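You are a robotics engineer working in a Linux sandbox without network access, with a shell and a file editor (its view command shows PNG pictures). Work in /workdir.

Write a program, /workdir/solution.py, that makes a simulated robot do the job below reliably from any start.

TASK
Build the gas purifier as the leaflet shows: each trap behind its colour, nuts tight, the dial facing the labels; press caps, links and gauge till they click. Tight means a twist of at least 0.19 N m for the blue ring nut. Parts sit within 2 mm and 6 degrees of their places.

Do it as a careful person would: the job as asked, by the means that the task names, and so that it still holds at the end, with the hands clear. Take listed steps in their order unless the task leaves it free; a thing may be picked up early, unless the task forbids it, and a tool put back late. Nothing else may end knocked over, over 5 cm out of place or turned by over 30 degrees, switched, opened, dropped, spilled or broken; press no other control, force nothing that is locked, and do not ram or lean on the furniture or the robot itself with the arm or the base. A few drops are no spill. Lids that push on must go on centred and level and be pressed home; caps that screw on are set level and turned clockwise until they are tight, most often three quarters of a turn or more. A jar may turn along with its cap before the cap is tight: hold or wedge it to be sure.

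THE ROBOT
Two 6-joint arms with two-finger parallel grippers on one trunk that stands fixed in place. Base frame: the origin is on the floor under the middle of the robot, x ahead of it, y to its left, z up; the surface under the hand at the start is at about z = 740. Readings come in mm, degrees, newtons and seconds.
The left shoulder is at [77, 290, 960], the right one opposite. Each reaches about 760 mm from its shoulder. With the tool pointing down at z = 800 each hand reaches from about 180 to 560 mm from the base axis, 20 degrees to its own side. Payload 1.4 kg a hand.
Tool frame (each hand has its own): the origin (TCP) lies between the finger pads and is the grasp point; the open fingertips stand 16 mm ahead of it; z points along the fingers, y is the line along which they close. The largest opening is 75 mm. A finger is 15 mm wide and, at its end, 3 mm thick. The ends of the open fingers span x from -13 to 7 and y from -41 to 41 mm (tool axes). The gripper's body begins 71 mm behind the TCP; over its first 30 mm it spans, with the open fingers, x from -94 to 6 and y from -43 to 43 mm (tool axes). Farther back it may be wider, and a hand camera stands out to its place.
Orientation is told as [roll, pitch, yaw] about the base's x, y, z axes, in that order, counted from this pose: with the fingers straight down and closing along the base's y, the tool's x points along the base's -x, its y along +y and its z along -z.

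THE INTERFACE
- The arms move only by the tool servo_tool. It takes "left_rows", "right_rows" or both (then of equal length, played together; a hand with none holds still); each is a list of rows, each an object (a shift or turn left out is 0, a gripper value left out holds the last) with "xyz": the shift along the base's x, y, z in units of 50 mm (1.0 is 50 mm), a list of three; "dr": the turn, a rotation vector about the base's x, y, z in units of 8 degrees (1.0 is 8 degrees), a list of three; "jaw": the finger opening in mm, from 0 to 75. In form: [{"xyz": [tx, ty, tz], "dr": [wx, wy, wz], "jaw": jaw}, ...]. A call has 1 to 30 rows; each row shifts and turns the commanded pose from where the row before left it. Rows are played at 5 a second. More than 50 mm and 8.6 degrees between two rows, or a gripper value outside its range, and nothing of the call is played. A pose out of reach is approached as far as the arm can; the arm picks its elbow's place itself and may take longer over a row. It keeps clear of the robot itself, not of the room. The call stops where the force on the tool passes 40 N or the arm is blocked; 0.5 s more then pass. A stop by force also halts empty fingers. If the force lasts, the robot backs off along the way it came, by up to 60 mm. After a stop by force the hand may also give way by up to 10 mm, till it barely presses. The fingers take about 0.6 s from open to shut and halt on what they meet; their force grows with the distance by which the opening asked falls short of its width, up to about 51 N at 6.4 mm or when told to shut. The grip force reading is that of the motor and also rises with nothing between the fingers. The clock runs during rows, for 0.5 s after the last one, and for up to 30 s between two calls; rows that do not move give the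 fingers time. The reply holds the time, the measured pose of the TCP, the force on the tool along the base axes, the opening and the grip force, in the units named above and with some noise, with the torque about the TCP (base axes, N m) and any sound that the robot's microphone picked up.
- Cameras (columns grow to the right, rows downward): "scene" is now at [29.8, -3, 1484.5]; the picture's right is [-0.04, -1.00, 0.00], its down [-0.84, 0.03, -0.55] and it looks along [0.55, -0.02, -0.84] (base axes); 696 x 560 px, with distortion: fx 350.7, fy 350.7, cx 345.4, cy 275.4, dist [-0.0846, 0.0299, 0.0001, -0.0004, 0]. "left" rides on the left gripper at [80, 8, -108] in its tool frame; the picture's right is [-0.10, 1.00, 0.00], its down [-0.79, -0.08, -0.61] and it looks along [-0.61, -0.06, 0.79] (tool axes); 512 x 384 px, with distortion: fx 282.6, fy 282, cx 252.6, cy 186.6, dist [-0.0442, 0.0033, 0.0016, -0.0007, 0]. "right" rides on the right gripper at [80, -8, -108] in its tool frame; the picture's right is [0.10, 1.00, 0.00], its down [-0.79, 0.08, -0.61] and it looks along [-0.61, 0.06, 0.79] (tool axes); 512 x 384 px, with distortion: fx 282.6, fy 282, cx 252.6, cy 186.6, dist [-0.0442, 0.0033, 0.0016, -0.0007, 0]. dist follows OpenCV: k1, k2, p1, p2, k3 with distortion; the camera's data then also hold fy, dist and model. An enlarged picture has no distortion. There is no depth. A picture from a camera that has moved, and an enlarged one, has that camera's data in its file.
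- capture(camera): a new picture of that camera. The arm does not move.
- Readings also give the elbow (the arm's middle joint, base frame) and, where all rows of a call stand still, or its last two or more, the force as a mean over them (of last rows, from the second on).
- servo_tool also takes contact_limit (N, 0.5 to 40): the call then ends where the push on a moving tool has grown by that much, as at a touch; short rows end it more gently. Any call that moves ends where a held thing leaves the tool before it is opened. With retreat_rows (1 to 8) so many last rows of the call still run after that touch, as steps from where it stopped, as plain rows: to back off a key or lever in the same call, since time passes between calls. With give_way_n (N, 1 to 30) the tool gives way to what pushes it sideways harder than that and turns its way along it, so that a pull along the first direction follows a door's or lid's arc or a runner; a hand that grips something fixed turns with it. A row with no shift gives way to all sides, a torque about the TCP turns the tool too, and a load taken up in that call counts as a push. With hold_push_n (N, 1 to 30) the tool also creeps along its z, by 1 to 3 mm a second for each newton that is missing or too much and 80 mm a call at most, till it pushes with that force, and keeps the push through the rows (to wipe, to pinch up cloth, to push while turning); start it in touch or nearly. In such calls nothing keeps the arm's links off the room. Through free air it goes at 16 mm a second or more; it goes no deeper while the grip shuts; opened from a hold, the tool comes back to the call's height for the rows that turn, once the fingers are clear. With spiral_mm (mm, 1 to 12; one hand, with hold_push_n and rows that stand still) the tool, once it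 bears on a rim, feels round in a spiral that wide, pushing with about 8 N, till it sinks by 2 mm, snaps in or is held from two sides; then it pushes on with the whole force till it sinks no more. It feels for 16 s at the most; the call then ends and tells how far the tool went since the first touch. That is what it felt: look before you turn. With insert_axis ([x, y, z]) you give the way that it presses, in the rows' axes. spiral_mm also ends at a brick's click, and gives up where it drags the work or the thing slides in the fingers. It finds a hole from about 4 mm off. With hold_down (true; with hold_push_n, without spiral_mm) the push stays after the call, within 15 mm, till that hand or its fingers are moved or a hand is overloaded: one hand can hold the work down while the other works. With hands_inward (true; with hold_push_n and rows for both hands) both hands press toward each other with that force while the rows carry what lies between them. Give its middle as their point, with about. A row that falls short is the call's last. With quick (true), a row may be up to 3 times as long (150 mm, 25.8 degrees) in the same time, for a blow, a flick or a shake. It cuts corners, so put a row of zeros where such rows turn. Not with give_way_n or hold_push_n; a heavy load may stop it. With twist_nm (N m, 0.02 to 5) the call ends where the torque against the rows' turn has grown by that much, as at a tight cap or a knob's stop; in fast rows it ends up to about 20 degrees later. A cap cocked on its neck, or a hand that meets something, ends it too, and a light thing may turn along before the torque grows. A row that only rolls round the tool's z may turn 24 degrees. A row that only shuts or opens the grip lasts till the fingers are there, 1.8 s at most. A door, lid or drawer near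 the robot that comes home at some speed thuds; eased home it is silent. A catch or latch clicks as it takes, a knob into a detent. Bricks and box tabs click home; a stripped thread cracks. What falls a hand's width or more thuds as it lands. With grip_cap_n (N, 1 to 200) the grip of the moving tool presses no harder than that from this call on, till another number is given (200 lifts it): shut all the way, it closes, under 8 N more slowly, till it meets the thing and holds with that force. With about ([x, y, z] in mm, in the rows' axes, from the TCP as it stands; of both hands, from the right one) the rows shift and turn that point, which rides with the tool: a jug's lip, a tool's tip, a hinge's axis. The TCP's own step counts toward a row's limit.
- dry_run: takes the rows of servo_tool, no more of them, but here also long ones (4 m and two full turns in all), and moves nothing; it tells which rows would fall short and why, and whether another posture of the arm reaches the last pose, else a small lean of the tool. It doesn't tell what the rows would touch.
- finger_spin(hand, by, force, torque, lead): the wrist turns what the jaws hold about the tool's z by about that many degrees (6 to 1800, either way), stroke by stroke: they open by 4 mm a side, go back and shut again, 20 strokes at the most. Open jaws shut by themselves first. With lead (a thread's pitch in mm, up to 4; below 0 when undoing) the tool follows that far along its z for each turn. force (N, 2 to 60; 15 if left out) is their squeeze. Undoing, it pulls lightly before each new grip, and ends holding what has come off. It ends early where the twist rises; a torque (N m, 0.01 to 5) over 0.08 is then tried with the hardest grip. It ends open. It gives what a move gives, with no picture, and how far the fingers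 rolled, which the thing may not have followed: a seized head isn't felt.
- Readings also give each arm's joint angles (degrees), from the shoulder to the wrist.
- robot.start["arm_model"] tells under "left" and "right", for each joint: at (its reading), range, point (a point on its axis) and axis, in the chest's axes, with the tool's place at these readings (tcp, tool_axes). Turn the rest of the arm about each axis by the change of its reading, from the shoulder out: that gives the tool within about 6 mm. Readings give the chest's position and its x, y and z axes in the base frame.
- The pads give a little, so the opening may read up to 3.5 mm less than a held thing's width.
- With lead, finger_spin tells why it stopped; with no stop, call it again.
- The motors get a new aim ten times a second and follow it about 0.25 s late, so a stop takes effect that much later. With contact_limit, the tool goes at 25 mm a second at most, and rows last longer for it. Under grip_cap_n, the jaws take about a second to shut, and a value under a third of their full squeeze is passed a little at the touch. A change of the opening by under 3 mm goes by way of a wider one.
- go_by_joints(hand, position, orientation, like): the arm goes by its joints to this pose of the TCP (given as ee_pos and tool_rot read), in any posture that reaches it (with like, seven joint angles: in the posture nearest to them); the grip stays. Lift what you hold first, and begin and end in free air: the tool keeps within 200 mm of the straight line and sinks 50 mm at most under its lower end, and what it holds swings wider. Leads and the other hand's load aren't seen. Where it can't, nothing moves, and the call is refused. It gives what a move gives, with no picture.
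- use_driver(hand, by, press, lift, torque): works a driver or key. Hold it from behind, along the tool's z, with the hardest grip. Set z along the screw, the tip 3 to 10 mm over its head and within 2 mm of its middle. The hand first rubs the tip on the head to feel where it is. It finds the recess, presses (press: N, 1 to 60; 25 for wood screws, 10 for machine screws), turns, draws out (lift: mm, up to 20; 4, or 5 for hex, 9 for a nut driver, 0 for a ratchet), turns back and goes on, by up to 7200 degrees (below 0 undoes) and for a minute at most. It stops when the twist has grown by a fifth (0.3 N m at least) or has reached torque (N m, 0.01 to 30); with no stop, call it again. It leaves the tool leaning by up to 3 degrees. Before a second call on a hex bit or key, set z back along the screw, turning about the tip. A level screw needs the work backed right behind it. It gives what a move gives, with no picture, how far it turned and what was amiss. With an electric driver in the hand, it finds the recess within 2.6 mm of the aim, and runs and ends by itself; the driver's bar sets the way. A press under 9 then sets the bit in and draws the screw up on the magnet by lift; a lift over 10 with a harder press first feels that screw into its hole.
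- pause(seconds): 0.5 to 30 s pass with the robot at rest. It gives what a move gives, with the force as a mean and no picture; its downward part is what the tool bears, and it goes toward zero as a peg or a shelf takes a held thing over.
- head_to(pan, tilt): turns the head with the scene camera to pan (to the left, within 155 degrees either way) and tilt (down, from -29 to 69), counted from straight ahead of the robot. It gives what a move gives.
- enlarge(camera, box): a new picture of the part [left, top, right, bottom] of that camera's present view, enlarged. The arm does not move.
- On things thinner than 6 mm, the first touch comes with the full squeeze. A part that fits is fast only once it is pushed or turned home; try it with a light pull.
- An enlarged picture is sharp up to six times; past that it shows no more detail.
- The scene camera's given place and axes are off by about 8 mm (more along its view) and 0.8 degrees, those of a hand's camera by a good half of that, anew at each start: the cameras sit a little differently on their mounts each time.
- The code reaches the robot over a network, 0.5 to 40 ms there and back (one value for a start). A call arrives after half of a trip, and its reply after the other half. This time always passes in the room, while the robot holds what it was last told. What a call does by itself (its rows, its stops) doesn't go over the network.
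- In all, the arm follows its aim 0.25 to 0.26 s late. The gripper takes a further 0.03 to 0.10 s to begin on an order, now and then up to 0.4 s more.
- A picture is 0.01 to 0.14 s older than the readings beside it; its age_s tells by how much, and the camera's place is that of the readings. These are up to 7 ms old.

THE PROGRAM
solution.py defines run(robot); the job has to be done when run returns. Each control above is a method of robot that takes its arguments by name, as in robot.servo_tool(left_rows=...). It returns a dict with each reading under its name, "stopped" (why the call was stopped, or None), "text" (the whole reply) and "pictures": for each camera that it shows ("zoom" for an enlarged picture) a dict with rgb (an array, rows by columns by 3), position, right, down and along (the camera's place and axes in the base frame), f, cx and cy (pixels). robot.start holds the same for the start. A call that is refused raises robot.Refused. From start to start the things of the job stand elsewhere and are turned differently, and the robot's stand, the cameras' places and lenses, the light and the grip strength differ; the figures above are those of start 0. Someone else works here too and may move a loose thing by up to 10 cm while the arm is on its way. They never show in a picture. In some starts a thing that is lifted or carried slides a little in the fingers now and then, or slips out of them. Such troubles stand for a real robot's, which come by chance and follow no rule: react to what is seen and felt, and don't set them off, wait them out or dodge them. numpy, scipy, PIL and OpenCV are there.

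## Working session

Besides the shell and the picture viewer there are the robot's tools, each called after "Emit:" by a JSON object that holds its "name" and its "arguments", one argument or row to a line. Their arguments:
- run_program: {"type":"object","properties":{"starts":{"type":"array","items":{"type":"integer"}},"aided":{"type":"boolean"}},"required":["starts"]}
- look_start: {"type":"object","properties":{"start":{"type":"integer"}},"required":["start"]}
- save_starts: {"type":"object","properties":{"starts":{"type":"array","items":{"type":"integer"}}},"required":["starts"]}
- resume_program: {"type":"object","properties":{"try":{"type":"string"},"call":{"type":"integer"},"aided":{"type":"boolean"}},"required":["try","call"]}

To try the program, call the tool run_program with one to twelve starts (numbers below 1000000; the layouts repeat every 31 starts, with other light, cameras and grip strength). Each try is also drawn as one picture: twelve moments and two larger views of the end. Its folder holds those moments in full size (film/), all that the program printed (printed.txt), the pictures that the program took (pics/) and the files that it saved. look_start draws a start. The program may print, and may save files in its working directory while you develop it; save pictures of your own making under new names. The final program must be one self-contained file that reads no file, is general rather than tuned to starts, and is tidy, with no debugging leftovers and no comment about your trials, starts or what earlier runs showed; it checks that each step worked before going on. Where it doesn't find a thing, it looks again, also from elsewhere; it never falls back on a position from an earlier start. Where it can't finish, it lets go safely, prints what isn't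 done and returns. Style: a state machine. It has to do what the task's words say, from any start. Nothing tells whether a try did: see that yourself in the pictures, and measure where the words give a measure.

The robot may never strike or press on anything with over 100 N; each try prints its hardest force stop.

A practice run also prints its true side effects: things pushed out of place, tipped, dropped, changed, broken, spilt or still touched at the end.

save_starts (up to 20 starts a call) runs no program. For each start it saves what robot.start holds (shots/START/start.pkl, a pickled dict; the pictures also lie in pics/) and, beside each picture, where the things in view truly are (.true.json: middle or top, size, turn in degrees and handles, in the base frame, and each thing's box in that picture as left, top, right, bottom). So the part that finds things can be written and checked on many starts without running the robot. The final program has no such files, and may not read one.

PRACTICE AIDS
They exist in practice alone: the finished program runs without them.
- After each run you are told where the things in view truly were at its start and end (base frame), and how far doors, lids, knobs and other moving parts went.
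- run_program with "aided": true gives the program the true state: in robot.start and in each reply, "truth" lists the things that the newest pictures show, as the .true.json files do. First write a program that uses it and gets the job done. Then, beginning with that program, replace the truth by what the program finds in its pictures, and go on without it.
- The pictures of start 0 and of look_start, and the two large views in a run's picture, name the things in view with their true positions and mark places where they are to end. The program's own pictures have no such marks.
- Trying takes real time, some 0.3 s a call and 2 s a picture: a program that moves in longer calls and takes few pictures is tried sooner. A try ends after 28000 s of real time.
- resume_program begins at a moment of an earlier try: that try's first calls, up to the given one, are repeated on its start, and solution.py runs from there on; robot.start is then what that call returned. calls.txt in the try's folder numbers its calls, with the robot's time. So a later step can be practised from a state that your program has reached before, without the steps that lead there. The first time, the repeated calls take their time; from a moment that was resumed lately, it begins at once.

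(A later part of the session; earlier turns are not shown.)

Emit:
{"name": "run_program", "arguments": {
  "starts": [9],
  "aided": true
}}

```text
start 9: the program ran to its end; ended at 2194 s after 2035 calls; force stops 0; side effects: none; picture: runs/029_start9/film.png
truly, at the start (base frame, mm): purifier plate middle [413.0, 55.0, 763.0], turned -176.0 degrees; seal disc middle [403.0, 431.0, 757.0], turned -90.0 degrees; orange moisture trap middle [483.0, 279.0, 793.0], turned -90.0 degrees; clear guard sleeve middle [352.0, 511.0, 785.0], turned -5.0 degrees; seal disc middle [403.0, 355.0, 757.0], turned -90.0 degrees; green oxygen trap middle [464.0, 456.0, 793.0], turned -141.0 degrees; clear guard sleeve middle [609.0, 157.0, 785.0], turned 85.0 degrees; seal disc middle [403.0, 279.0, 757.0], turned -90.0 degrees; black hydrocarbon trap middle [483.0, 355.0, 793.0], turned -90.0 degrees; clear guard sleeve middle [318.0, 221.0, 785.0], turned -161.0 degrees; blue ring nut middle [407.0, -179.0, 757.0], turned -90.0 degrees; sleeve cap middle [645.0, -274.0, 747.0], turned 135.0 degrees; blue ring nut middle [407.0, -255.0, 757.0], turned -90.0 degrees; sleeve cap middle [299.0, -208.0, 747.0], turned -115.0 degrees; blue ring nut middle [407.0, -331.0, 757.0], turned -90.0 degrees; sleeve cap middle [530.0, -404.0, 747.0], turned -38.0 degrees
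truly, at the end (base frame, mm): purifier plate middle [413.0, 56.0, 763.0], turned -177.0 degrees; seal disc middle [331.0, 25.0, 770.0], turned -45.0 degrees; orange moisture trap middle [498.0, 34.0, 818.0], turned -118.0 degrees; clear guard sleeve middle [331.0, 25.0, 823.0], turned -93.0 degrees; seal disc middle [499.0, 34.0, 770.0], turned 141.0 degrees; green oxygen trap middle [415.0, 29.0, 818.0], turned 162.0 degrees; clear guard sleeve middle [498.0, 34.0, 823.0], turned 79.0 degrees; seal disc middle [414.0, 30.0, 770.0], turned -42.0 degrees; black hydrocarbon trap middle [331.0, 25.0, 818.0], turned -149.0 degrees; clear guard sleeve middle [414.0, 30.0, 823.0], turned -179.0 degrees; blue ring nut middle [498.0, 34.0, 776.0], turned -121.0 degrees; sleeve cap middle [331.0, 25.0, 866.0], turned 167.0 degrees; blue ring nut middle [414.0, 30.0, 776.0], turned -88.0 degrees; sleeve cap middle [498.0, 34.0, 866.0], turned -72.0 degrees; blue ring nut middle [331.0, 25.0, 776.0], turned 19.0 degrees; sleeve cap middle [414.0, 30.0, 866.0], turned 15.0 degrees
The purifier is built.
```

```bash
cd /workdir && ls && wc -l src/* && ls runs | tail -5
```

```text
L
__pycache__
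dev
mk
mont.py
pics
runs
shots
solution.py
src
start0
    94 src/10_geometry.py
   112 src/20_shape.py
   251 src/30_view.py
   122 src/40_kinematics.py
   295 src/45_arm.py
   230 src/50_things.py
    52 src/55_plan.py
   384 src/60_scene.py
   268 src/70_planner.py
   438 src/80_builder.py
  2246 total
025_start9
026_start9
027_start9
028_start9
029_start9
```

```bash
cd /workdir && cat src/80_builder*
```

```text
# ---------------------------------------------------------------- the state machine

THREAD, NUT_TRAVEL, TIGHT = 1.5, 4.5, 0.5
MOST_SETBACKS, MOST_MOVES = 12, 14


class State(Enum):
    SURVEY = auto()
    LOOK = auto()
    CALIBRATE = auto()
    CHOOSE = auto()
    SEARCH = auto()
    APPROACH = auto()
    GRASP = auto()
    SLIDE = auto()
    CARRY = auto()
    SET_DOWN = auto()
    INSERT = auto()
    PRESS = auto()
    RELEASE = auto()
    CHECK = auto()
    TIGHTEN = auto()
    RECOVER = auto()
    FINISH = auto()
    END = auto()


DEEDS = {State.APPROACH: "take", State.GRASP: "take", State.CARRY: "fit", State.INSERT: "fit", State.PRESS: "fit",
         State.CHECK: "fit", State.TIGHTEN: "turn"}


def way_out(tool):
    """The direction nearest to straight up in which open fingers come off a thing."""
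    return unit(EZ - tool[2, 1] * tool[:3, 1])


def round_about(thing, factor):
    return thing.middle + factor * (thing.corners - thing.middle)


class Builder:
    """Builds the purifier. Each state is the method of its name, which returns the next state or raises a Setback."""

    def __init__(self, robot):
        self.link = Link(robot)
        self.arms = [Arm(self.link, side) for side in ("left", "right")]
        self.scene = Scene(self.link)
        self.planner = Planner(self.scene, self.arms)
        self.steps = leaflet()
        self.unsure, self.prepared, self.plate_goal = list(self.arms), False, None
        self.move, self.grip, self.bias = None, np.eye(4), np.zeros(3)
        self.setbacks, self.moves, self.trouble = 0, 0, ""

    def run(self, state=State.SURVEY):
        while state is not State.END:
            try:
                state = getattr(self, state.name.lower())()
            except Setback as setback:
                state = self.note(state, setback)

    def note(self, state, setback):
        """Counts a setback and makes the grasp that led to it dearer."""
        self.setbacks, self.trouble = self.setbacks + 1, str(setback)
        if state in DEEDS:
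            move = self.move
            self.planner.grudge(move.thing.kind, DEEDS[state])[self.arms.index(move.arm), move.grasp] += 0.6
        return State.RECOVER if self.setbacks < 2 * MOST_SETBACKS else State.FINISH

    def pending(self):
        """The jobs of the leaflet's first unfinished step: one that is begun first, then the farthest."""
        jobs = next(filter(None, ([job for job in step if not job.done] for step in self.steps)), [])
        return sorted(jobs, key=lambda job: (not job.thing, -(self.scene.plate.pose @ job.seat)[0, 3]))

    def complete(self, job):
        job.done, self.setbacks, self.moves = True, 0, 0
        self.planner.grudges.clear()
        return State.LOOK

    # ---- what is in the hand

    @property
    def load(self):
        """The held thing, at the pose that follows from the hand's."""
        thing = self.move.thing
        thing.pose = self.move.arm.tool @ self.grip
        return thing

    def hold(self, move):
        self.planner.carried, self.scene.held = move, [move.thing] if move else []

    def gripping(self):
        return -5 < self.move.arm.gap - self.move.thing.kind.widths[self.move.grasp] < 2 and self.move.arm.gap > 3

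    def see_load(self, view, prior):
        """Measures how the held thing sits in the fingers."""
        tool = self.move.arm.tool
        edges = visible_edges(view, [self.load.body], self.scene.screens(view, self.load))
        fit = seek([(view, *edges)], carry(tool, 9 * EZ), belief(*prior, tool[:3, :3]))
        if fit.score > 0.2:
            self.grip = inverse(tool) @ fit.motion @ tool @ self.grip
        return fit.score > 0.2

    def miss(self):
        """By how much the held thing is off its goal, as the hand's camera sees it: a shift and a turn."""
        arm, scene = self.move.arm, self.scene
        if not self.gripping():
            raise Setback(f"the {self.load.kind.name} has slipped")
        view = arm.fix(scene.landmarks(*scene.loose, *scene.boards) if self.move.job else scene.landmarks(), [self.load.body])
        if view:
            self.see_load(view, ((1.5, 0.3, 1.5), (1, 1.5, 0.3)))
        elif self.move.job:
            raise Setback("the plate is not where it was")
        return screw_of(self.load.pose @ inverse(self.move.goal), self.move.goal[:3, 3])

    def tool_for(self, height):
        """The tool's pose that brings the held thing to a height above its goal."""
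        return shift(self.bias + height * EZ) @ self.move.goal @ inverse(self.grip)

    def push(self, force):
        """Presses the held thing down with a force."""
        arm = self.move.arm
        path = [arm.joints_for(shift(0, 0, -1) @ arm.tool)] * 3
        arm.follow(path, arm.loads(path, -force * EZ, carry(self.grip, 5 * EZ)), rest=1)

    def let_go(self, spare, height):
        arm = self.move.arm
        arm.relax()
        arm.open(arm.gap + 1 + spare)
        self.hold(None)
        arm.glide(shift(12 * way_out(arm.tool)) @ arm.tool, 6)
        arm.rise(height - 12)

    def view_from(self, arm, point, distance, elevation, aside):
        """Turns a hand's camera on a point, from as near to the given distance and direction as it can."""
        azimuth, room = heading(point - arm.root) + aside * arm.sign * DEG, self.scene.room()
        axes = leaning_hand(azimuth, (70 - elevation) * DEG)
        sight = turn(azimuth * EZ) @ turn(elevation * DEG * EY) @ EX
        for extra in range(0, 200, 20):
            T = shift(point - distance * sight + extra * EZ - carry(axes, arm.mount[:3, 3])) @ axes
            q = np.clip(arm.joints_for(T), LOWEST + 5 * DEG, HIGHEST - 5 * DEG)
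            if clearance(arm.balls(q, arm.gap), room.floors + room.solids) > 35:
                break
        arm.travel(room, q)
        arm.play((), rest=1)
        return arm.fix(self.scene.landmarks())

    # ---- states

    def survey(self):
        for arm in self.arms:
            arm.sweep([arm.home])
        self.scene.survey()
        return State.LOOK

    def look(self):
        scene, carried = self.scene, self.planner.carried
        if carried:
            carried.arm.travel(scene.room(), carried.arm.above(carried.tool, 130), carry(self.grip, carried.thing.kind.corners))
        for arm in () if carried else self.arms:
            arm.park(scene.room())
        scene.update(carried.arm.screens() if carried else ())
        return State.CALIBRATE if self.unsure and not carried else State.CHOOSE

    def calibrate(self):
        """Learns where an arm's hand truly is, from views of the plate and of the board on its side."""
        arm, plate = self.unsure[0], self.scene.plate
        board = min(self.scene.boards + [plate], key=lambda thing: norm(thing.middle - arm.root))
        arm.forget()
        arm.open(WIDEST)
        swerve = 12 * np.sin(2.0 * self.setbacks)
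        fingers, found = arm.find_fingers(), []
        for thing, *where in ((plate, 340, 62, 0), (board, 300, 66, 20), (board, 280, 42, -25), (plate, 270, 45, -25),
                              (plate, 260, 55, 30)):
            found.append(self.view_from(arm, thing.middle, *np.add(where, (0, 0, swerve))))
            fingers = fingers or arm.find_fingers()
        if not (fingers and sum(map(bool, found)) >= 4):
            raise Setback(f"the {arm.side} hand's camera does not find the plate")
        self.unsure.remove(arm)
        arm.park(self.scene.room())
        return State.CALIBRATE if self.unsure else State.CHOOSE

    def choose(self):
        planner, jobs = self.planner, self.pending()
        self.moves += 1
        spent = self.setbacks >= MOST_SETBACKS or self.moves > MOST_MOVES + self.setbacks
        if planner.carried:
            thing = planner.carried.thing
            move = planner.fit(jobs[0]) if thing.kind is jobs[0].kind and self.prepared and not spent else None
            move = move or planner.aside(thing, [])
            if not move:
                raise Setback(f"no place for the {thing.kind.name} is in reach")
            self.move = move
            return State.CARRY
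        if not jobs or spent:
            return State.FINISH
        move = None if self.prepared else self.preparation()
        for job in jobs:
            if job.thing and not move:
                move = planner.tighten(job)
            move = move or (None if job.thing else planner.fit(job))
        if not move and any(job.kind in self.scene.missing() for job in jobs):
            return State.SEARCH
        move = move or planner.unblock(jobs[0])
        if not move:
            raise Setback(f"no hand can get at the {jobs[0].kind.name}")
        self.move, move.arm.aim = move, None
        return State.TIGHTEN if move.stroke else State.APPROACH

    def preparation(self):
        """Before the build: slides the plate into easy reach, and brings out parts that would get shut in."""
        if self.plate_goal is None:
            self.plate_goal = self.planner.plate_goal()
        move = (self.plate_goal is not None and self.planner.drag(self.plate_goal)) or self.planner.fetch_early()
        self.prepared = not move or self.moves > MOST_MOVES - 5
        return move

    def search(self):
        """Looks for missing parts with the hands' cameras, from several sides."""
        scene = self.scene
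        count = len(scene.loose)
        for arm in self.arms:
            places = [scene.plate.middle + (x, 60 * arm.sign, 0) for x in (80, -60)]
            for place, aside in product(places + [(x, 380 * arm.sign, TABLE) for x in (450, 650)], (-30, 30)):
                view = self.view_from(arm, np.array(place), 260, 58, aside)
                scene.search(view or arm.look(), least=0.3)
                if len(scene.loose) > count:
                    return State.LOOK
            arm.park(scene.room())
        raise Setback("not found: " + ", ".join(kind.name for kind in scene.missing()))

    def approach(self):
        """Brings the open hand over a thing and measures it from there."""
        scene, move = self.scene, self.move
        arm, thing, kind = move.arm, move.thing, move.thing.kind
        height = 40 + max(thing.corners[:, 2].max() - move.tool[2, 3] - 10, 0)
        arm.open(kind.widths[move.grasp] + PICK_SPARE)
        arm.travel(scene.room(), arm.above(move.tool, height))
        arm.play((), rest=1)
        wide, before = arm.fix(scene.landmarks()), thing.pose
        if kind is SOCKET:
            if not wide:
                raise Setback("the plate is not where it was")
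            return State.GRASP
        if not thing.examined and not (thing.upright and thing.merit > 0.4):
            scene.reconsider(arm.look(round_about(thing, 2), 1.4), thing)
            thing.examined = True
            if thing.merit > 0.2 and norm(screw_of(thing.pose @ inverse(before), thing.middle) / np.repeat([6, 8 * DEG], 3)) > 1:
                return State.LOOK
        view = arm.look(round_about(thing, 1.5))
        prior = belief((3, 3, 1.2), (0.3, 0.3, 0.1 if kind.round else 5) if thing.upright else 2.5)
        fit = seek([(view, *visible_edges(view, [thing.body], scene.screens(view, thing)))], thing.middle, prior)
        if fit.score < 0.25:
            scene.loose.remove(thing)
            raise Setback(f"the {kind.name} is not where it was")
        thing.pose = fit.motion @ thing.pose
        move.tool = thing.pose @ inverse(before) @ move.tool
        return State.GRASP

    def grasp(self):
        move = self.move
        arm, thing = move.arm, move.thing
        if abs(move.tool[2, 1]) > 0.2:
            arm.glide(shift(18 * way_out(move.tool)) @ move.tool, 10)
        arm.glide(move.tool, 10, rest=1)
        landed = inverse(arm.tool) @ move.tool
        arm.open(0)
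        if not self.gripping():
            raise Setback(f"the fingers missed the {thing.kind.name}")
        self.grip = shift(landed[0, 3], 0, landed[2, 3]) @ inverse(thing.kind.grasps[move.grasp])
        if thing.kind is SOCKET:
            return State.SLIDE
        height = self.planner.lift(thing)
        self.scene.loose.remove(thing)
        self.hold(move)
        arm.rise(height)
        return State.CARRY

    def slide(self):
        """Drags the plate by a socket."""
        arm = self.move.arm
        goal = self.move.goal @ inverse(self.scene.plate.pose) @ arm.tool
        for force in (8, 9, 10, 11, 12, 13):
            way = goal[:3, 3] - arm.tool[:3, 3]
            if norm(way) < 8:
                break
            path = arm.line(goal, 4)
            arm.follow(path, arm.loads(path, force * unit(way), 13 * EZ), rest=1)
        self.let_go(PICK_SPARE, 45)
        self.plate_goal = None
        return State.LOOK

    def carry(self):
        move = self.move
        self.hold(move)
        self.bias = np.zeros(3)
        corners = carry(self.grip, move.thing.kind.corners)
        move.arm.travel(self.scene.room(), move.arm.above(self.tool_for(move.job.entry if move.job else 0), HOVER), corners)
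        move.arm.play((), rest=1)
        if not self.see_load(move.arm.look(round_about(self.load, 1.3)), ((2.5, 0.5, 2.5), (1.5, 4, 0.7))):
            raise Setback(f"the {move.thing.kind.name} does not sit in the fingers as it should")
        self.miss()
        return State.INSERT if move.job else State.SET_DOWN

    def set_down(self):
        arm, thing = self.move.arm, self.move.thing
        arm.run_up(self.tool_for(6))
        lean = self.miss()[3:] * (1, 1, 0)
        arm.run_up(about(self.move.goal[:3, 3], turn(-lean)) @ self.tool_for(6), 9)
        self.miss()
        T = self.load.pose
        self.let_go(PICK_SPARE + 6, 45 + max(thing.corners[:, 2].max() - arm.tool[2, 3] - 10, 0))
        thing.pose, thing.examined = shift(*(T - self.move.goal)[:2, 3], 0) @ self.move.goal, False
        self.scene.loose.append(thing)
        return State.LOOK

    def insert(self):
        """Dabs the part at its seat, correcting what the camera sees it miss by, till it goes in."""
        arm, job = self.move.arm, self.move.job
        self.link.sounds.clear()
        for attempt in range(12):
            probe = max(attempt - 4, 0) ** 0.5 * 0.7 * np.array([np.cos(2.4 * attempt), np.sin(2.4 * attempt), 0])
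            arm.run_up(shift(probe) @ self.tool_for(job.entry + 4), 7 + job.entry - job.caught if attempt else 0)
            miss = self.miss()
            if attempt and miss[2] < job.caught and norm(miss[:2]) < (0.5 + 0.15 * attempt if job.kind is SEAL else 3):
                break
            self.bias[:2] -= (0.5 if attempt else 0.8) * (miss[:2] - probe[:2])
            if not attempt:
                self.bias[2] -= 0.7 * (miss[2] - job.entry - 4)
        else:
            raise Setback(f"the {job.kind.name} does not go in")
        if job.caught - job.release > 8:
            arm.glide(self.tool_for(job.release), 6, rest=1)
        return State.PRESS if job.clicks else State.RELEASE

    def press(self):
        for force in (3, 5, 7, 9, 12, 15, 18, 20):
            self.push(force)
            if any("snap" in sound or "click" in sound for sound in self.link.sounds):
                return State.RELEASE
        raise Setback(f"the {self.move.job.kind.name} does not click")

    def release(self):
        self.let_go(PLACE_SPARE + 2, 40)
        return State.CHECK

    def check(self):
        """Looks whether the part that was let go sits at its seat."""
        scene, move = self.scene, self.move
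        arm, job, thing = move.arm, move.job, move.thing
        thing.pose = move.goal
        arm.play((), rest=1)
        arm.fix(scene.landmarks(*scene.loose, *scene.boards), [thing.body])
        view = arm.look(round_about(thing, 1.5))
        fit = seek([(view, *visible_edges(view, [thing.body], scene.screens(view, thing)))], move.goal[:3, 3],
                   belief((0.3, 0.3, 3), (3, 3, 0.1 if job.kind.round else 3)))
        off = screw_of(fit.motion, move.goal[:3, 3])
        if not job.clicks and (fit.score < 0.2 or off[2] > 4 or norm(off[3:]) > 8 * DEG):
            raise Setback(f"the {job.kind.name} does not sit at its seat")
        job.thing = thing
        scene.fitted.append(thing)
        return State.LOOK if job.kind is NUT else self.complete(job)

    def tighten(self):
        """Turns a nut clockwise, stroke by stroke, till it resists at the beginning of a stroke."""
        scene, move = self.scene, self.move
        arm, job, nut = move.arm, move.job, move.thing
        opening, landmarks = NUT.widths[move.grasp] + PLACE_SPARE + 2, scene.landmarks(nut, *scene.loose, *scene.boards)

        def tool(angle):
            return shift(0, 0, nut.pose[2, 3] - move.goal[2, 3]) @ about(nut.middle, turn(-angle * EZ)) @ move.tool

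        def swing_round(begin, end):
            angles = np.linspace(begin, end, int(abs(end - begin) / (7 * DEG)) + 2)[1:]
            arm.follow(arm.joints_for(np.array([tool(angle) for angle in angles])))

        angle = move.stroke / 2
        arm.open(opening)
        arm.travel(scene.room(), arm.above(tool(angle), 110))
        for height in (30, 0):
            if not arm.fix(landmarks, [nut.body]) and not height:
                raise Setback("the plate is not where it was")
            arm.glide(shift(0, 0, height) @ tool(angle), 10, rest=1)
        resisted = 0
        while resisted < 2:
            if job.turned > 2 * np.pi * (NUT_TRAVEL / THREAD + 2 + self.setbacks):
                raise Setback("the nut does not get tight")
            swing_round(angle, 0)
            arm.open(0)
            if not self.gripping():
                raise Setback("the fingers missed the nut")
            angle, twist = 0.0, 0.0
            while angle < move.stroke and twist < TIGHT:
                step = min((4 if twist > TIGHT / 2 or resisted else 10) * DEG, move.stroke - angle + 1e-9)
                swing_round(angle, angle + step)
                angle, twist = angle + step, arm.reading("moment")[2]
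            job.turned += angle
            resisted = resisted + 1 if twist >= TIGHT else 0
            nut.pose[2, 3] = TABLE + job.seat[2, 3] - min(THREAD * job.turned / (2 * np.pi), NUT_TRAVEL)
            arm.follow([arm.q] * (3 if resisted else 1), jaw=opening)
        swing_round(angle, move.stroke / 2)
        arm.rise(110)
        return self.complete(job)

    def recover(self):
        """Takes the strain off the arms, lets go of what is not carried, and backs away upward."""
        if not self.scene.furniture and not self.scene.loose and not self.scene.fitted:
            return State.SURVEY if self.setbacks < 3 else State.FINISH
        for arm in self.arms:
            if norm(arm.q - arm.home) > 8 * DEG:
                arm.take_aim()
                if self.planner.carried and not self.gripping():
                    self.hold(None)
                if not self.planner.carried and not arm.jaw:
                    arm.open(max(arm.gap, self.move.thing.kind.widths[self.move.grasp]) + PLACE_SPARE)
                arm.rise(np.clip(TABLE + (230 if self.planner.carried else 150) - arm.tool[2, 3], 10, 130))
        return State.LOOK

    def finish(self):
        """Leaves the hands empty and clear, and tells what is not done."""
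        try:
            if self.planner.carried:
                arm = self.move.arm
                arm.glide(shift(0, 0, TABLE + BOARD_TOP - self.load.corners[:, 2].min()) @ arm.tool, 8)
                self.let_go(PICK_SPARE, 60)
            for arm in self.arms if self.scene.plate else ():
                arm.park(self.scene.room())
        except Setback as setback:
            print(f"The hands could not be taken clear: {setback}.")
        left = [job.kind.name for step in self.steps for job in step if not job.done]
        print(f"Not done: {', '.join(left)}. Last trouble: {self.trouble}." if left else "The purifier is built.")
        return State.END


def run(robot):
    cv2.setNumThreads(1)
    Builder(robot).run()
```

```bash
cd /workdir && cat src/10_* src/20_* src/30_*
```

```text
from copy import copy
from dataclasses import dataclass
from enum import Enum, auto
from functools import cached_property
from itertools import pairwise, product

import cv2
import numpy as np
from scipy.spatial import ConvexHull
from scipy.spatial.transform import Rotation

# ---------------------------------------------------------------- geometry

EX, EY, EZ = np.eye(3)
DEG = np.pi / 180
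norm = np.linalg.norm


def unit(v):
    v = np.asarray(v, float)
    return v / np.maximum(norm(v, axis=-1, keepdims=True), 1e-12)


def turn(vector):
    """Rotation matrix of a rotation vector."""
    return cv2.Rodrigues(np.asarray(vector, float))[0]


def turn_of(R):
    """Rotation vector of a rotation matrix."""
    return Rotation.from_matrix(R).as_rotvec()


def swing(a, b):
    """The smallest rotation that takes direction a to direction b."""
    a, b = unit(a), unit(b)
    axis = np.cross(a, b)
    if norm(axis) < 1e-9 and a @ b < 0:
        return turn(np.pi * unit(np.cross(a, EX if abs(a[0]) < 0.9 else EY)))
    return turn(unit(axis) * np.arctan2(norm(axis), a @ b))


def angle_between(a, b):
    return np.arccos(np.clip(unit(a) @ unit(b), -1, 1))


def wrap(angle):
    return (angle + np.pi) % (2 * np.pi) - np.pi


def pose(R=np.eye(3), p=(0, 0, 0)):
    T = np.eye(4)
    T[:3, :3], T[:3, 3] = R, p
    return T


def shift(x, y=None, z=None):
    return pose(p=x if y is None else (x, y, z))


def spin(axis, angle):
    return pose(turn(np.asarray(axis) * angle))


def about(point, R):
    """The motion that turns by R about a point."""
    return pose(R, point - R @ point)


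def screw(step, pivot):
    """The motion that turns by step[3:] about the pivot and shifts it by step[:3]."""
    return shift(step[:3]) @ about(pivot, turn(step[3:]))


def screw_of(motion, pivot):
    return np.r_[carry(motion, pivot) - pivot, turn_of(motion[:3, :3])]


def inverse(T):
    return pose(T[:3, :3].T, -T[:3, :3].T @ T[:3, 3])


def carry(T, points):
    return np.asarray(points, float) @ T[:3, :3].T + T[:3, 3]


def carry_all(poses, points):
    """The points under each of a stack of poses."""
    return points @ np.swapaxes(poses[..., :3, :3], -1, -2) + poses[..., None, :3, 3]


def heading(v):
    return np.arctan2(v[1], v[0])


# ---------------------------------------------------------------- shapes

class Shape:
    """The visible edges and the solids of a rigid thing, in its own frame."""

    def __init__(self, clear=False):
        self.clear = clear
        self.points, self.tangents = np.zeros((0, 3)), np.zeros((0, 3))
        self.spine = np.zeros((0, 7))
        self.tubes = np.zeros((0, 9))
        self.hulls, self.paints = [], {}

    def edge(self, points, tangents):
        self.points = np.vstack([self.points, points])
        self.tangents = np.vstack([self.tangents, np.broadcast_to(tangents, np.shape(points))])

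    def ring(self, radius, z, at=np.eye(4)):
        count = int(14.01 + 2 * radius)
        a = np.arange(count) * 2 * np.pi / count
        radial = np.c_[np.cos(a), np.sin(a), 0 * a]
        self.edge(carry(at, radius * radial + z * EZ), np.cross(EZ, radial) @ at[:3, :3].T)

    def line(self, a, b, step=3.0):
        a, b = np.asarray(a, float), np.asarray(b, float)
        count = max(2, int(norm(b - a) / step + 0.47))
        self.edge(a + np.outer((np.arange(count) + 0.5) / count, b - a), unit(b - a))

    def loop(self, corners, step=3.0):
        for a, b in zip(corners, np.roll(corners, -1, axis=0)):
            self.line(a, b, step)

    def flank(self, a, b, radius, step=2.5):
        """The two outlines of a cylinder, which depend on where it is seen from."""
        a, b = np.asarray(a, float), np.asarray(b, float)
        count = max(1, int(norm(b - a) / step + 0.47))
        rows = [[*(a + (i + 0.5) / count * (b - a)), *unit(b - a), radius] for i in range(count)]
        self.spine = np.vstack([self.spine, rows])

    def tube(self, a, b, radius, bore=0.0):
        a, b = np.asarray(a, float), np.asarray(b, float)
        self.tubes = np.vstack([self.tubes, [*a, *unit(b - a), norm(b - a), radius, bore]])

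    def hull(self, corners):
        self.hulls.append(np.unique(ConvexHull(corners).equations.round(5), axis=0))

    def turned(self, rings, flanks, tubes, at=np.eye(4)):
        """A turned piece: rings (r, z), flanks (r, z0, z1) and solids (r, bore, z0, z1)."""
        for radius, z in rings:
            self.ring(radius, z, at)
        for radius, z0, z1 in flanks:
            self.flank(carry(at, z0 * EZ), carry(at, z1 * EZ), radius)
        for radius, bore, z0, z1 in tubes:
            self.tube(carry(at, z0 * EZ), carry(at, z1 * EZ), radius, bore)
        return self

    def paint(self, colour, rings, at=np.eye(4)):
        """Notes the colour of the surface along rings (r, z)."""
        a = np.arange(12) * np.pi / 6
        rings = [carry(at, np.c_[r * np.cos(a), r * np.sin(a), z + 0 * a]) for r, z in rings]
        self.paints[colour] = np.vstack([self.paints.get(colour, np.zeros((0, 3))), *rings])
        return self

    def outline(self, eye):
        """Points and tangents of all edges as seen from eye, hidden ones included."""
        centre, axis, radius = self.spine[:, :3], self.spine[:, 3:6], self.spine[:, 6:]
        out = eye - centre
        out -= axis * np.sum(out * axis, 1, keepdims=True)
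        near = np.minimum(radius / np.maximum(norm(out, axis=1, keepdims=True), 1e-6), 1)
        out = unit(out)
        middle, aside = centre + radius * near * out, radius * np.sqrt(1 - near ** 2) * np.cross(axis, out)
        return (np.vstack([self.points, middle + aside, middle - aside]),
                np.vstack([self.tangents, axis, axis]))

    def hides(self, points, eye, grown=-0.15):
        """Which points have one of the solids between them and eye."""
        hidden = np.zeros(len(points), bool)
        if self.clear:
            return hidden
        rays = eye - points
        if len(self.tubes):
            foot, axis = self.tubes[:, :3], self.tubes[:, 3:6]
            length, radius, bore = self.tubes[:, 6:].T
            z0, dz = points @ axis.T - np.sum(foot * axis, 1), rays @ axis.T + 1e-9
            a = np.sum(rays ** 2, 1)[:, None] - dz ** 2 + 1e-6
            b = np.sum(points * rays, 1)[:, None] - rays @ foot.T - z0 * dz
            c = np.sum(points ** 2, 1)[:, None] - 2 * points @ foot.T + np.sum(foot ** 2, 1) - z0 ** 2
            ends = (-grown - z0) / dz, (length + grown - z0) / dz
            first, last = np.maximum(np.minimum(*ends), 0), np.minimum(np.maximum(*ends), 1)

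            def run_inside(r):
                half = np.sqrt(np.maximum(b * b - a * (c - r * r), 0))
                return np.maximum(np.minimum((half - b) / a, last) - np.maximum((-half - b) / a, first), 0)

            hollow = np.where(bore > 0, np.maximum(bore - grown, 0), 0)
            hidden |= (run_inside(radius + grown) - run_inside(hollow) > 1e-5).any(1)
        for planes in self.hulls:
            rate = rays @ planes[:, :3].T + 1e-9
            cross = (grown - points @ planes[:, :3].T - planes[:, 3]) / rate
            hidden |= (np.where(rate < 0, cross, 0).max(1, initial=0)
                       < np.where(rate > 0, cross, 1).min(1, initial=1))
        return hidden


def rectangle(x, y, half_x, half_y, z):
    return np.array([[x + i * half_x, y + j * half_y, z] for i, j in ((-1, -1), (1, -1), (1, 1), (-1, 1))])


def block(low, high):
    return np.array([[x, y, z] for x in (low[0], high[0]) for y in (low[1], high[1]) for z in (low[2], high[2])],
                    float)


# ---------------------------------------------------------------- pictures and edge fitting

class View:
    """An undistorted picture with the pose of its camera (x right, y down, z along the view)."""

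    def __init__(self, picture):
        self.rgb = np.ascontiguousarray(picture["rgb"], np.uint8)
        axes = np.c_[picture["right"], picture["down"], picture["along"]]
        self.given = pose(Rotation.from_matrix(axes).as_matrix(), picture["position"])
        self.pose = self.given
        self.f, self.centre = picture["f"], np.array([picture["cx"], picture["cy"]])
        self.size = np.array(self.rgb.shape[1::-1])
        self.screens, self.free = [], None

    @property
    def eye(self):
        return self.pose[:3, 3]

    @property
    def lens(self):
        return np.array([[self.f, 0, self.centre[0]], [0, self.f, self.centre[1]], [0, 0, 1]])

    @cached_property
    def tensor(self):
        """Products of the colour gradients, from which the contrast across any direction follows."""
        tensor = np.zeros(self.rgb.shape, np.float32)
        for channel in cv2.split(self.rgb):
            image = cv2.GaussianBlur(channel.astype(np.float32), (0, 0), 0.8)
            gx, gy = cv2.Scharr(image, -1, 1, 0, scale=1 / 32), cv2.Scharr(image, -1, 0, 1, scale=1 / 32)
            for i, (a, b) in enumerate(((gx, gx), (gx, gy), (gy, gy))):
                tensor[..., i] += a * b
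        return tensor

    @cached_property
    def grain(self):
        return float(np.sqrt(np.percentile(self.tensor[::4, ::4, 0] + self.tensor[::4, ::4, 2], 40)))

    @cached_property
    def field(self):
        """The direction of the edges, as the cosine and sine of twice its angle, at half the picture's size."""
        xx, xy, yy = cv2.split(self.tensor)
        scale = xx + yy + (1.5 + 2.5 * self.grain) ** 2
        field = cv2.resize(cv2.merge([(xx - yy) / scale, 2 * xy / scale]), None, fx=0.5, fy=0.5,
                           interpolation=cv2.INTER_AREA)
        return cv2.GaussianBlur(field, (0, 0), 0.9)

    @cached_property
    def colours(self):
        """Where each colour is, with the green table top as the measure of the light."""
        rgb = cv2.GaussianBlur(self.rgb, (0, 0), 1).astype(np.float32)
        sample = rgb[::6, ::6].copy()
        green = cv2.inRange(cv2.cvtColor(sample, cv2.COLOR_RGB2HSV), (105.0, 0.12, 30.0), (178.0, 0.4, 250.0)) > 0
        rgb *= (0.79, 1, 0.89) / np.median(sample[green], 0) if green.mean() > 0.03 else 1 / sample.mean()
        hue, depth, light = cv2.split(cv2.cvtColor(rgb, cv2.COLOR_RGB2HSV, rgb))
        depth *= light > 0.22
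        greenish = depth * ((hue > 95) & (hue < 192))
        return {"table": (greenish > 0.09) & (depth < 0.33) & (light > 0.45), "clear": greenish < 0.17,
                "light": (depth < 0.14) & (light > 0.9) & (greenish < 0.1), "pale": (depth < 0.2) & (light > 0.6),
                "black": (depth < 0.15) & (light < 0.88) & (greenish < 0.06) | (depth < 0.3) & (light < 0.42),
                "red": (hue < 13) & (depth > 0.48) & (light > 0.5), "green": (greenish > 0.29) & (light < 1.2),
                "orange": (hue > 12) & (hue < 42) & (depth > 0.28) & (light > 0.4),
                "copper": (hue > 7) & (hue < 62) & (depth > 0.3), "blue": (hue > 205) & (hue < 235) & (depth > 0.45)}

    def project(self, points):
        local = carry(inverse(self.pose), points)
        return self.centre + self.f * local[..., :2] / np.maximum(local[..., 2:], 1e-3)

    def shows(self, points, border=3):
        """Which points lie in the picture, and in its free part if it has one."""
        pixels = self.project(points)
        inside = ((pixels > border) & (pixels < self.size - 1 - border)).all(-1)
        if self.free is not None:
            cols, rows = pixels[inside].round().astype(int).T
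            inside[inside] = self.free[rows, cols] > 0
        return inside

    @property
    def whole(self):
        whole = copy(self)
        whole.free = None
        return whole

    def only(self, free):
        """The same view, cut down to a mask."""
        field, colours, part = self.field, self.colours, copy(self)
        part.free, part.colours = free, colours
        part.field = field * (cv2.resize(free, field.shape[1::-1]) > 0)[..., None]
        return part

    def rays(self, pixels):
        flat = (np.asarray(pixels, float) - self.centre) / self.f
        return unit(np.concatenate([flat, np.ones_like(flat[..., :1])], -1) @ self.pose[:3, :3].T)

    def on_level(self, pixels, z):
        rays = self.rays(pixels)
        return self.eye + rays * (z - self.eye[2]) / rays[..., 2:]

    def normals(self, points, tangents):
        pixels = self.project(points)
        along = unit(self.project(points + 0.05 * tangents) - pixels)
        return pixels, np.c_[-along[:, 1], along[:, 0]]

    def edges_near(self, pixels, normals, reach, keep=5):
        """Offsets and strengths (0 to 1) of the edges that cross each normal within reach pixels."""
        steps = np.arange(-reach - 1, reach + 2)
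        spots = (pixels[:, None] + steps[None, :, None] * normals[:, None]).astype(np.float32)
        xx, xy, yy = np.moveaxis(cv2.remap(self.tensor, spots, None, cv2.INTER_LINEAR), 2, 0)
        nx, ny = normals[:, :1], normals[:, 1:]
        across = nx * nx * xx + 2 * nx * ny * xy + ny * ny * yy
        contrast = np.sqrt(np.maximum(across, 0))
        before, here, after = contrast[:, :-2], contrast[:, 1:-1], contrast[:, 2:]
        facing = np.clip(1 - 5 * (1 - across / (xx + yy + 1e-6)), 0, 1)[:, 1:-1]
        strength = ((here > before) & (here >= after)) * facing * here ** 2 / (here ** 2 + (1 + 2 * self.grain) ** 2)
        offset = steps[1:-1] + 0.5 * (after - before) / np.maximum(2 * here - before - after, 1e-6) * (strength > 0)
        best = np.argsort(-strength * (1 - 0.5 * np.abs(offset) / (reach + 1)), 1)[:, :keep]
        return np.take_along_axis(offset, best, 1), np.take_along_axis(strength, best, 1)

    def best_shifts(self, pixels, normals, reach, count=1):
        """Picture shifts within reach pixels at which the given edges meet most edges of the picture."""
        cells = np.clip((pixels + 0.5) // 2, 0, np.array(self.field.shape[1::-1]) - 1).astype(int)
        (left, top), (width, height), pad = cells.min(0), np.ptp(cells, axis=0) + 1, int(reach / 2) + 1
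        stencil = np.zeros((height, width, 2), np.float32)
        np.add.at(stencil, (cells[:, 1] - top, cells[:, 0] - left), doubled(normals))
        field = cv2.copyMakeBorder(self.field, pad, pad, pad, pad, cv2.BORDER_CONSTANT)
        score = cv2.matchTemplate(field[top:top + height + 2 * pad, left:left + width + 2 * pad], stencil, cv2.TM_CCORR)
        rows, cols = np.nonzero(score == cv2.dilate(score, np.ones((5, 5))))
        order = np.argsort(-score[rows, cols])[:count]
        return (np.c_[cols[order], rows[order]] - pad) * 2.0

    def shifted(self, points, shifts):
        """Where points lie in the picture under each of many small shifts in space."""
        pixels = self.project(points).astype(np.float32)
        rates = self.project(points + np.eye(3)[:, None]).astype(np.float32) - pixels
        return pixels + np.tensordot(shifts.astype(np.float32), rates, 1)

    def votes(self, points, tangents, shifts):
        """How well edges agree with the picture under each shift."""
        field = cv2.remap(self.field, (self.shifted(points, shifts) - 0.5) / 2, None, cv2.INTER_LINEAR)
        return field.reshape(len(shifts), -1) @ doubled(self.normals(points, tangents)[1]).ravel()

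    def tinted(self, colour, points, shifts):
        """The share of the points that meet a colour under each shift."""
        return cv2.remap(self.colours[colour].view(np.uint8), self.shifted(points, shifts), None, cv2.INTER_NEAREST).mean(1)


def doubled(normals):
    nx, ny = normals.T
    return np.c_[nx * nx - ny * ny, 2 * nx * ny].astype(np.float32) / len(normals)


def visible_edges(view, bodies, screens=()):
    """Edge points and tangents of (shape, pose) bodies that neither they nor the screens hide."""
    points, tangents = [np.zeros((0, 3))], [np.zeros((0, 3))]
    for shape, T in bodies:
        P, D = shape.outline(carry(inverse(T), view.eye))
        P = carry(T, P)
        seen = view.shows(P)
        points.append(P[seen])
        tangents.append(D[seen] @ T[:3, :3].T)
    points, tangents = np.vstack(points), np.vstack(tangents)
    for group, grown in ((bodies, -0.15), (screens, 0.3), (view.screens, 1.5)):
        for shape, T in group:
            back = inverse(T)
            seen = ~shape.hides(carry(back, points), carry(back, view.eye), grown)
            points, tangents = points[seen], tangents[seen]
    return points, tangents


def belief(mm, degrees, axes=np.eye(3)):
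    """Information matrix of a pose that is known to so many mm and degrees along the given axes."""
    spread = np.r_[np.broadcast_to(mm, 3), np.broadcast_to(degrees, 3) * DEG]
    frame = np.kron(np.eye(2), axes)
    return frame @ np.diag(spread ** -2.0) @ frame.T


class Fit:
    """A rigid motion that lays model edges on picture edges, with the share of edges that it meets."""

    def __init__(self, motion, score, count, information):
        self.motion, self.score, self.count, self.information = motion, score, count, information


def align(sightings, pivot, prior, start=np.eye(4), widths=(6, 3, 1.5, 0.8)):
    """Moves edges (view, points, tangents) rigidly onto the pictures' edges, from coarse to fine."""
    motion, information, met = start, prior, np.zeros(0)
    sightings = [s for s in sightings if len(s[1])]
    if not sightings:
        return Fit(motion, 0.0, 0, prior)
    for width in widths:
        found = []
        for view, points, tangents in sightings:
            pixels, normals = view.normals(carry(motion, points), tangents @ motion[:3, :3].T)
            found.append((pixels, normals, *view.edges_near(pixels, normals, int(2.5 * width + 1.5))))
        for _ in range(4):
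            centre = carry(motion, pivot)
            information = prior.copy()
            pull = -prior @ screw_of(motion, pivot)
            met = []
            for (view, points, _), (pixels, normals, offset, strength) in zip(sightings, found):
                moved = carry(motion, points)
                miss = offset - np.sum((view.project(moved) - pixels) * normals, 1)[:, None]
                likely = strength * np.exp(-0.5 * (miss / width) ** 2)
                total = likely.sum(1)
                error = np.sum(likely * miss, 1) / (total + 1e-9)
                weight = total / (total + 0.25) / (1.5 * width) ** 2
                J = pixel_rates(view, moved, normals, centre)
                information += (J * weight[:, None]).T @ J
                pull += J.T @ (weight * error)
                met.append((strength * np.exp(-0.5 * (miss / max(width, 1.2)) ** 2)).max(1))
            motion = screw(np.linalg.solve(information, pull), centre) @ motion
    met = np.concatenate(met)
    return Fit(motion, float(met.mean()), len(met), information)


def pixel_rates(view, points, directions, pivot):
    """How fast points move along picture directions under a small shift and turn about the pivot."""
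    local = carry(inverse(view.pose), points)
    flat = local[:, :2] / local[:, 2:]
    slope = (np.c_[directions, -np.sum(directions * flat, 1)] * view.f / local[:, 2:]) @ view.pose[:3, :3].T
    return np.c_[slope, np.cross(points - pivot, slope)]


def seek(sightings, pivot, prior, count=3):
    """Like align, but tries every likely place that the prior allows in the first picture."""
    sightings = [s for s in sightings if len(s[1]) > 5]
    if not sightings:
        return Fit(np.eye(4), 0.0, 0, prior)
    view, points, tangents = sightings[0]
    spread = np.linalg.inv(prior)
    middle = pixel_rates(view, np.tile(points.mean(0), (2, 1)), np.eye(2), pivot)
    wander = middle @ spread @ middle.T
    gain = spread @ middle.T @ np.linalg.inv(wander + np.eye(2))
    reach = min(2.8 * np.sqrt(np.linalg.eigvalsh(wander)[-1]), 110)
    root = np.linalg.cholesky(spread - gain @ middle @ spread + 1e-12 * np.eye(6))
    rates = pixel_rates(view, points, view.normals(points, tangents)[1], pivot)
    _, sizes, ways = np.linalg.svd(rates @ root / np.sqrt(len(points)), full_matrices=False)
    fits = []
    for k in (0,) if sizes[0] < 3 else (0, -1.3, 1.3) if sizes[0] < 8 else (0, -0.9, 0.9, -1.8, 1.8):
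        step = k * root @ ways[0]
        start = screw(step, pivot)
        shifts = np.zeros((1, 2)) if reach < 7 else view.best_shifts(
            *view.normals(carry(start, points), tangents @ start[:3, :3].T), reach, count)
        fits += [align(sightings, pivot, prior, screw(step + gain @ s, pivot), (4, 2, 1.2)) for s in shifts]

    def merit(fit):
        step = screw_of(fit.motion, pivot)
        return fit.score - 0.003 * step @ prior @ step

    return align(sightings, pivot, prior, max(fits, key=merit).motion, (1.2, 0.8))
```

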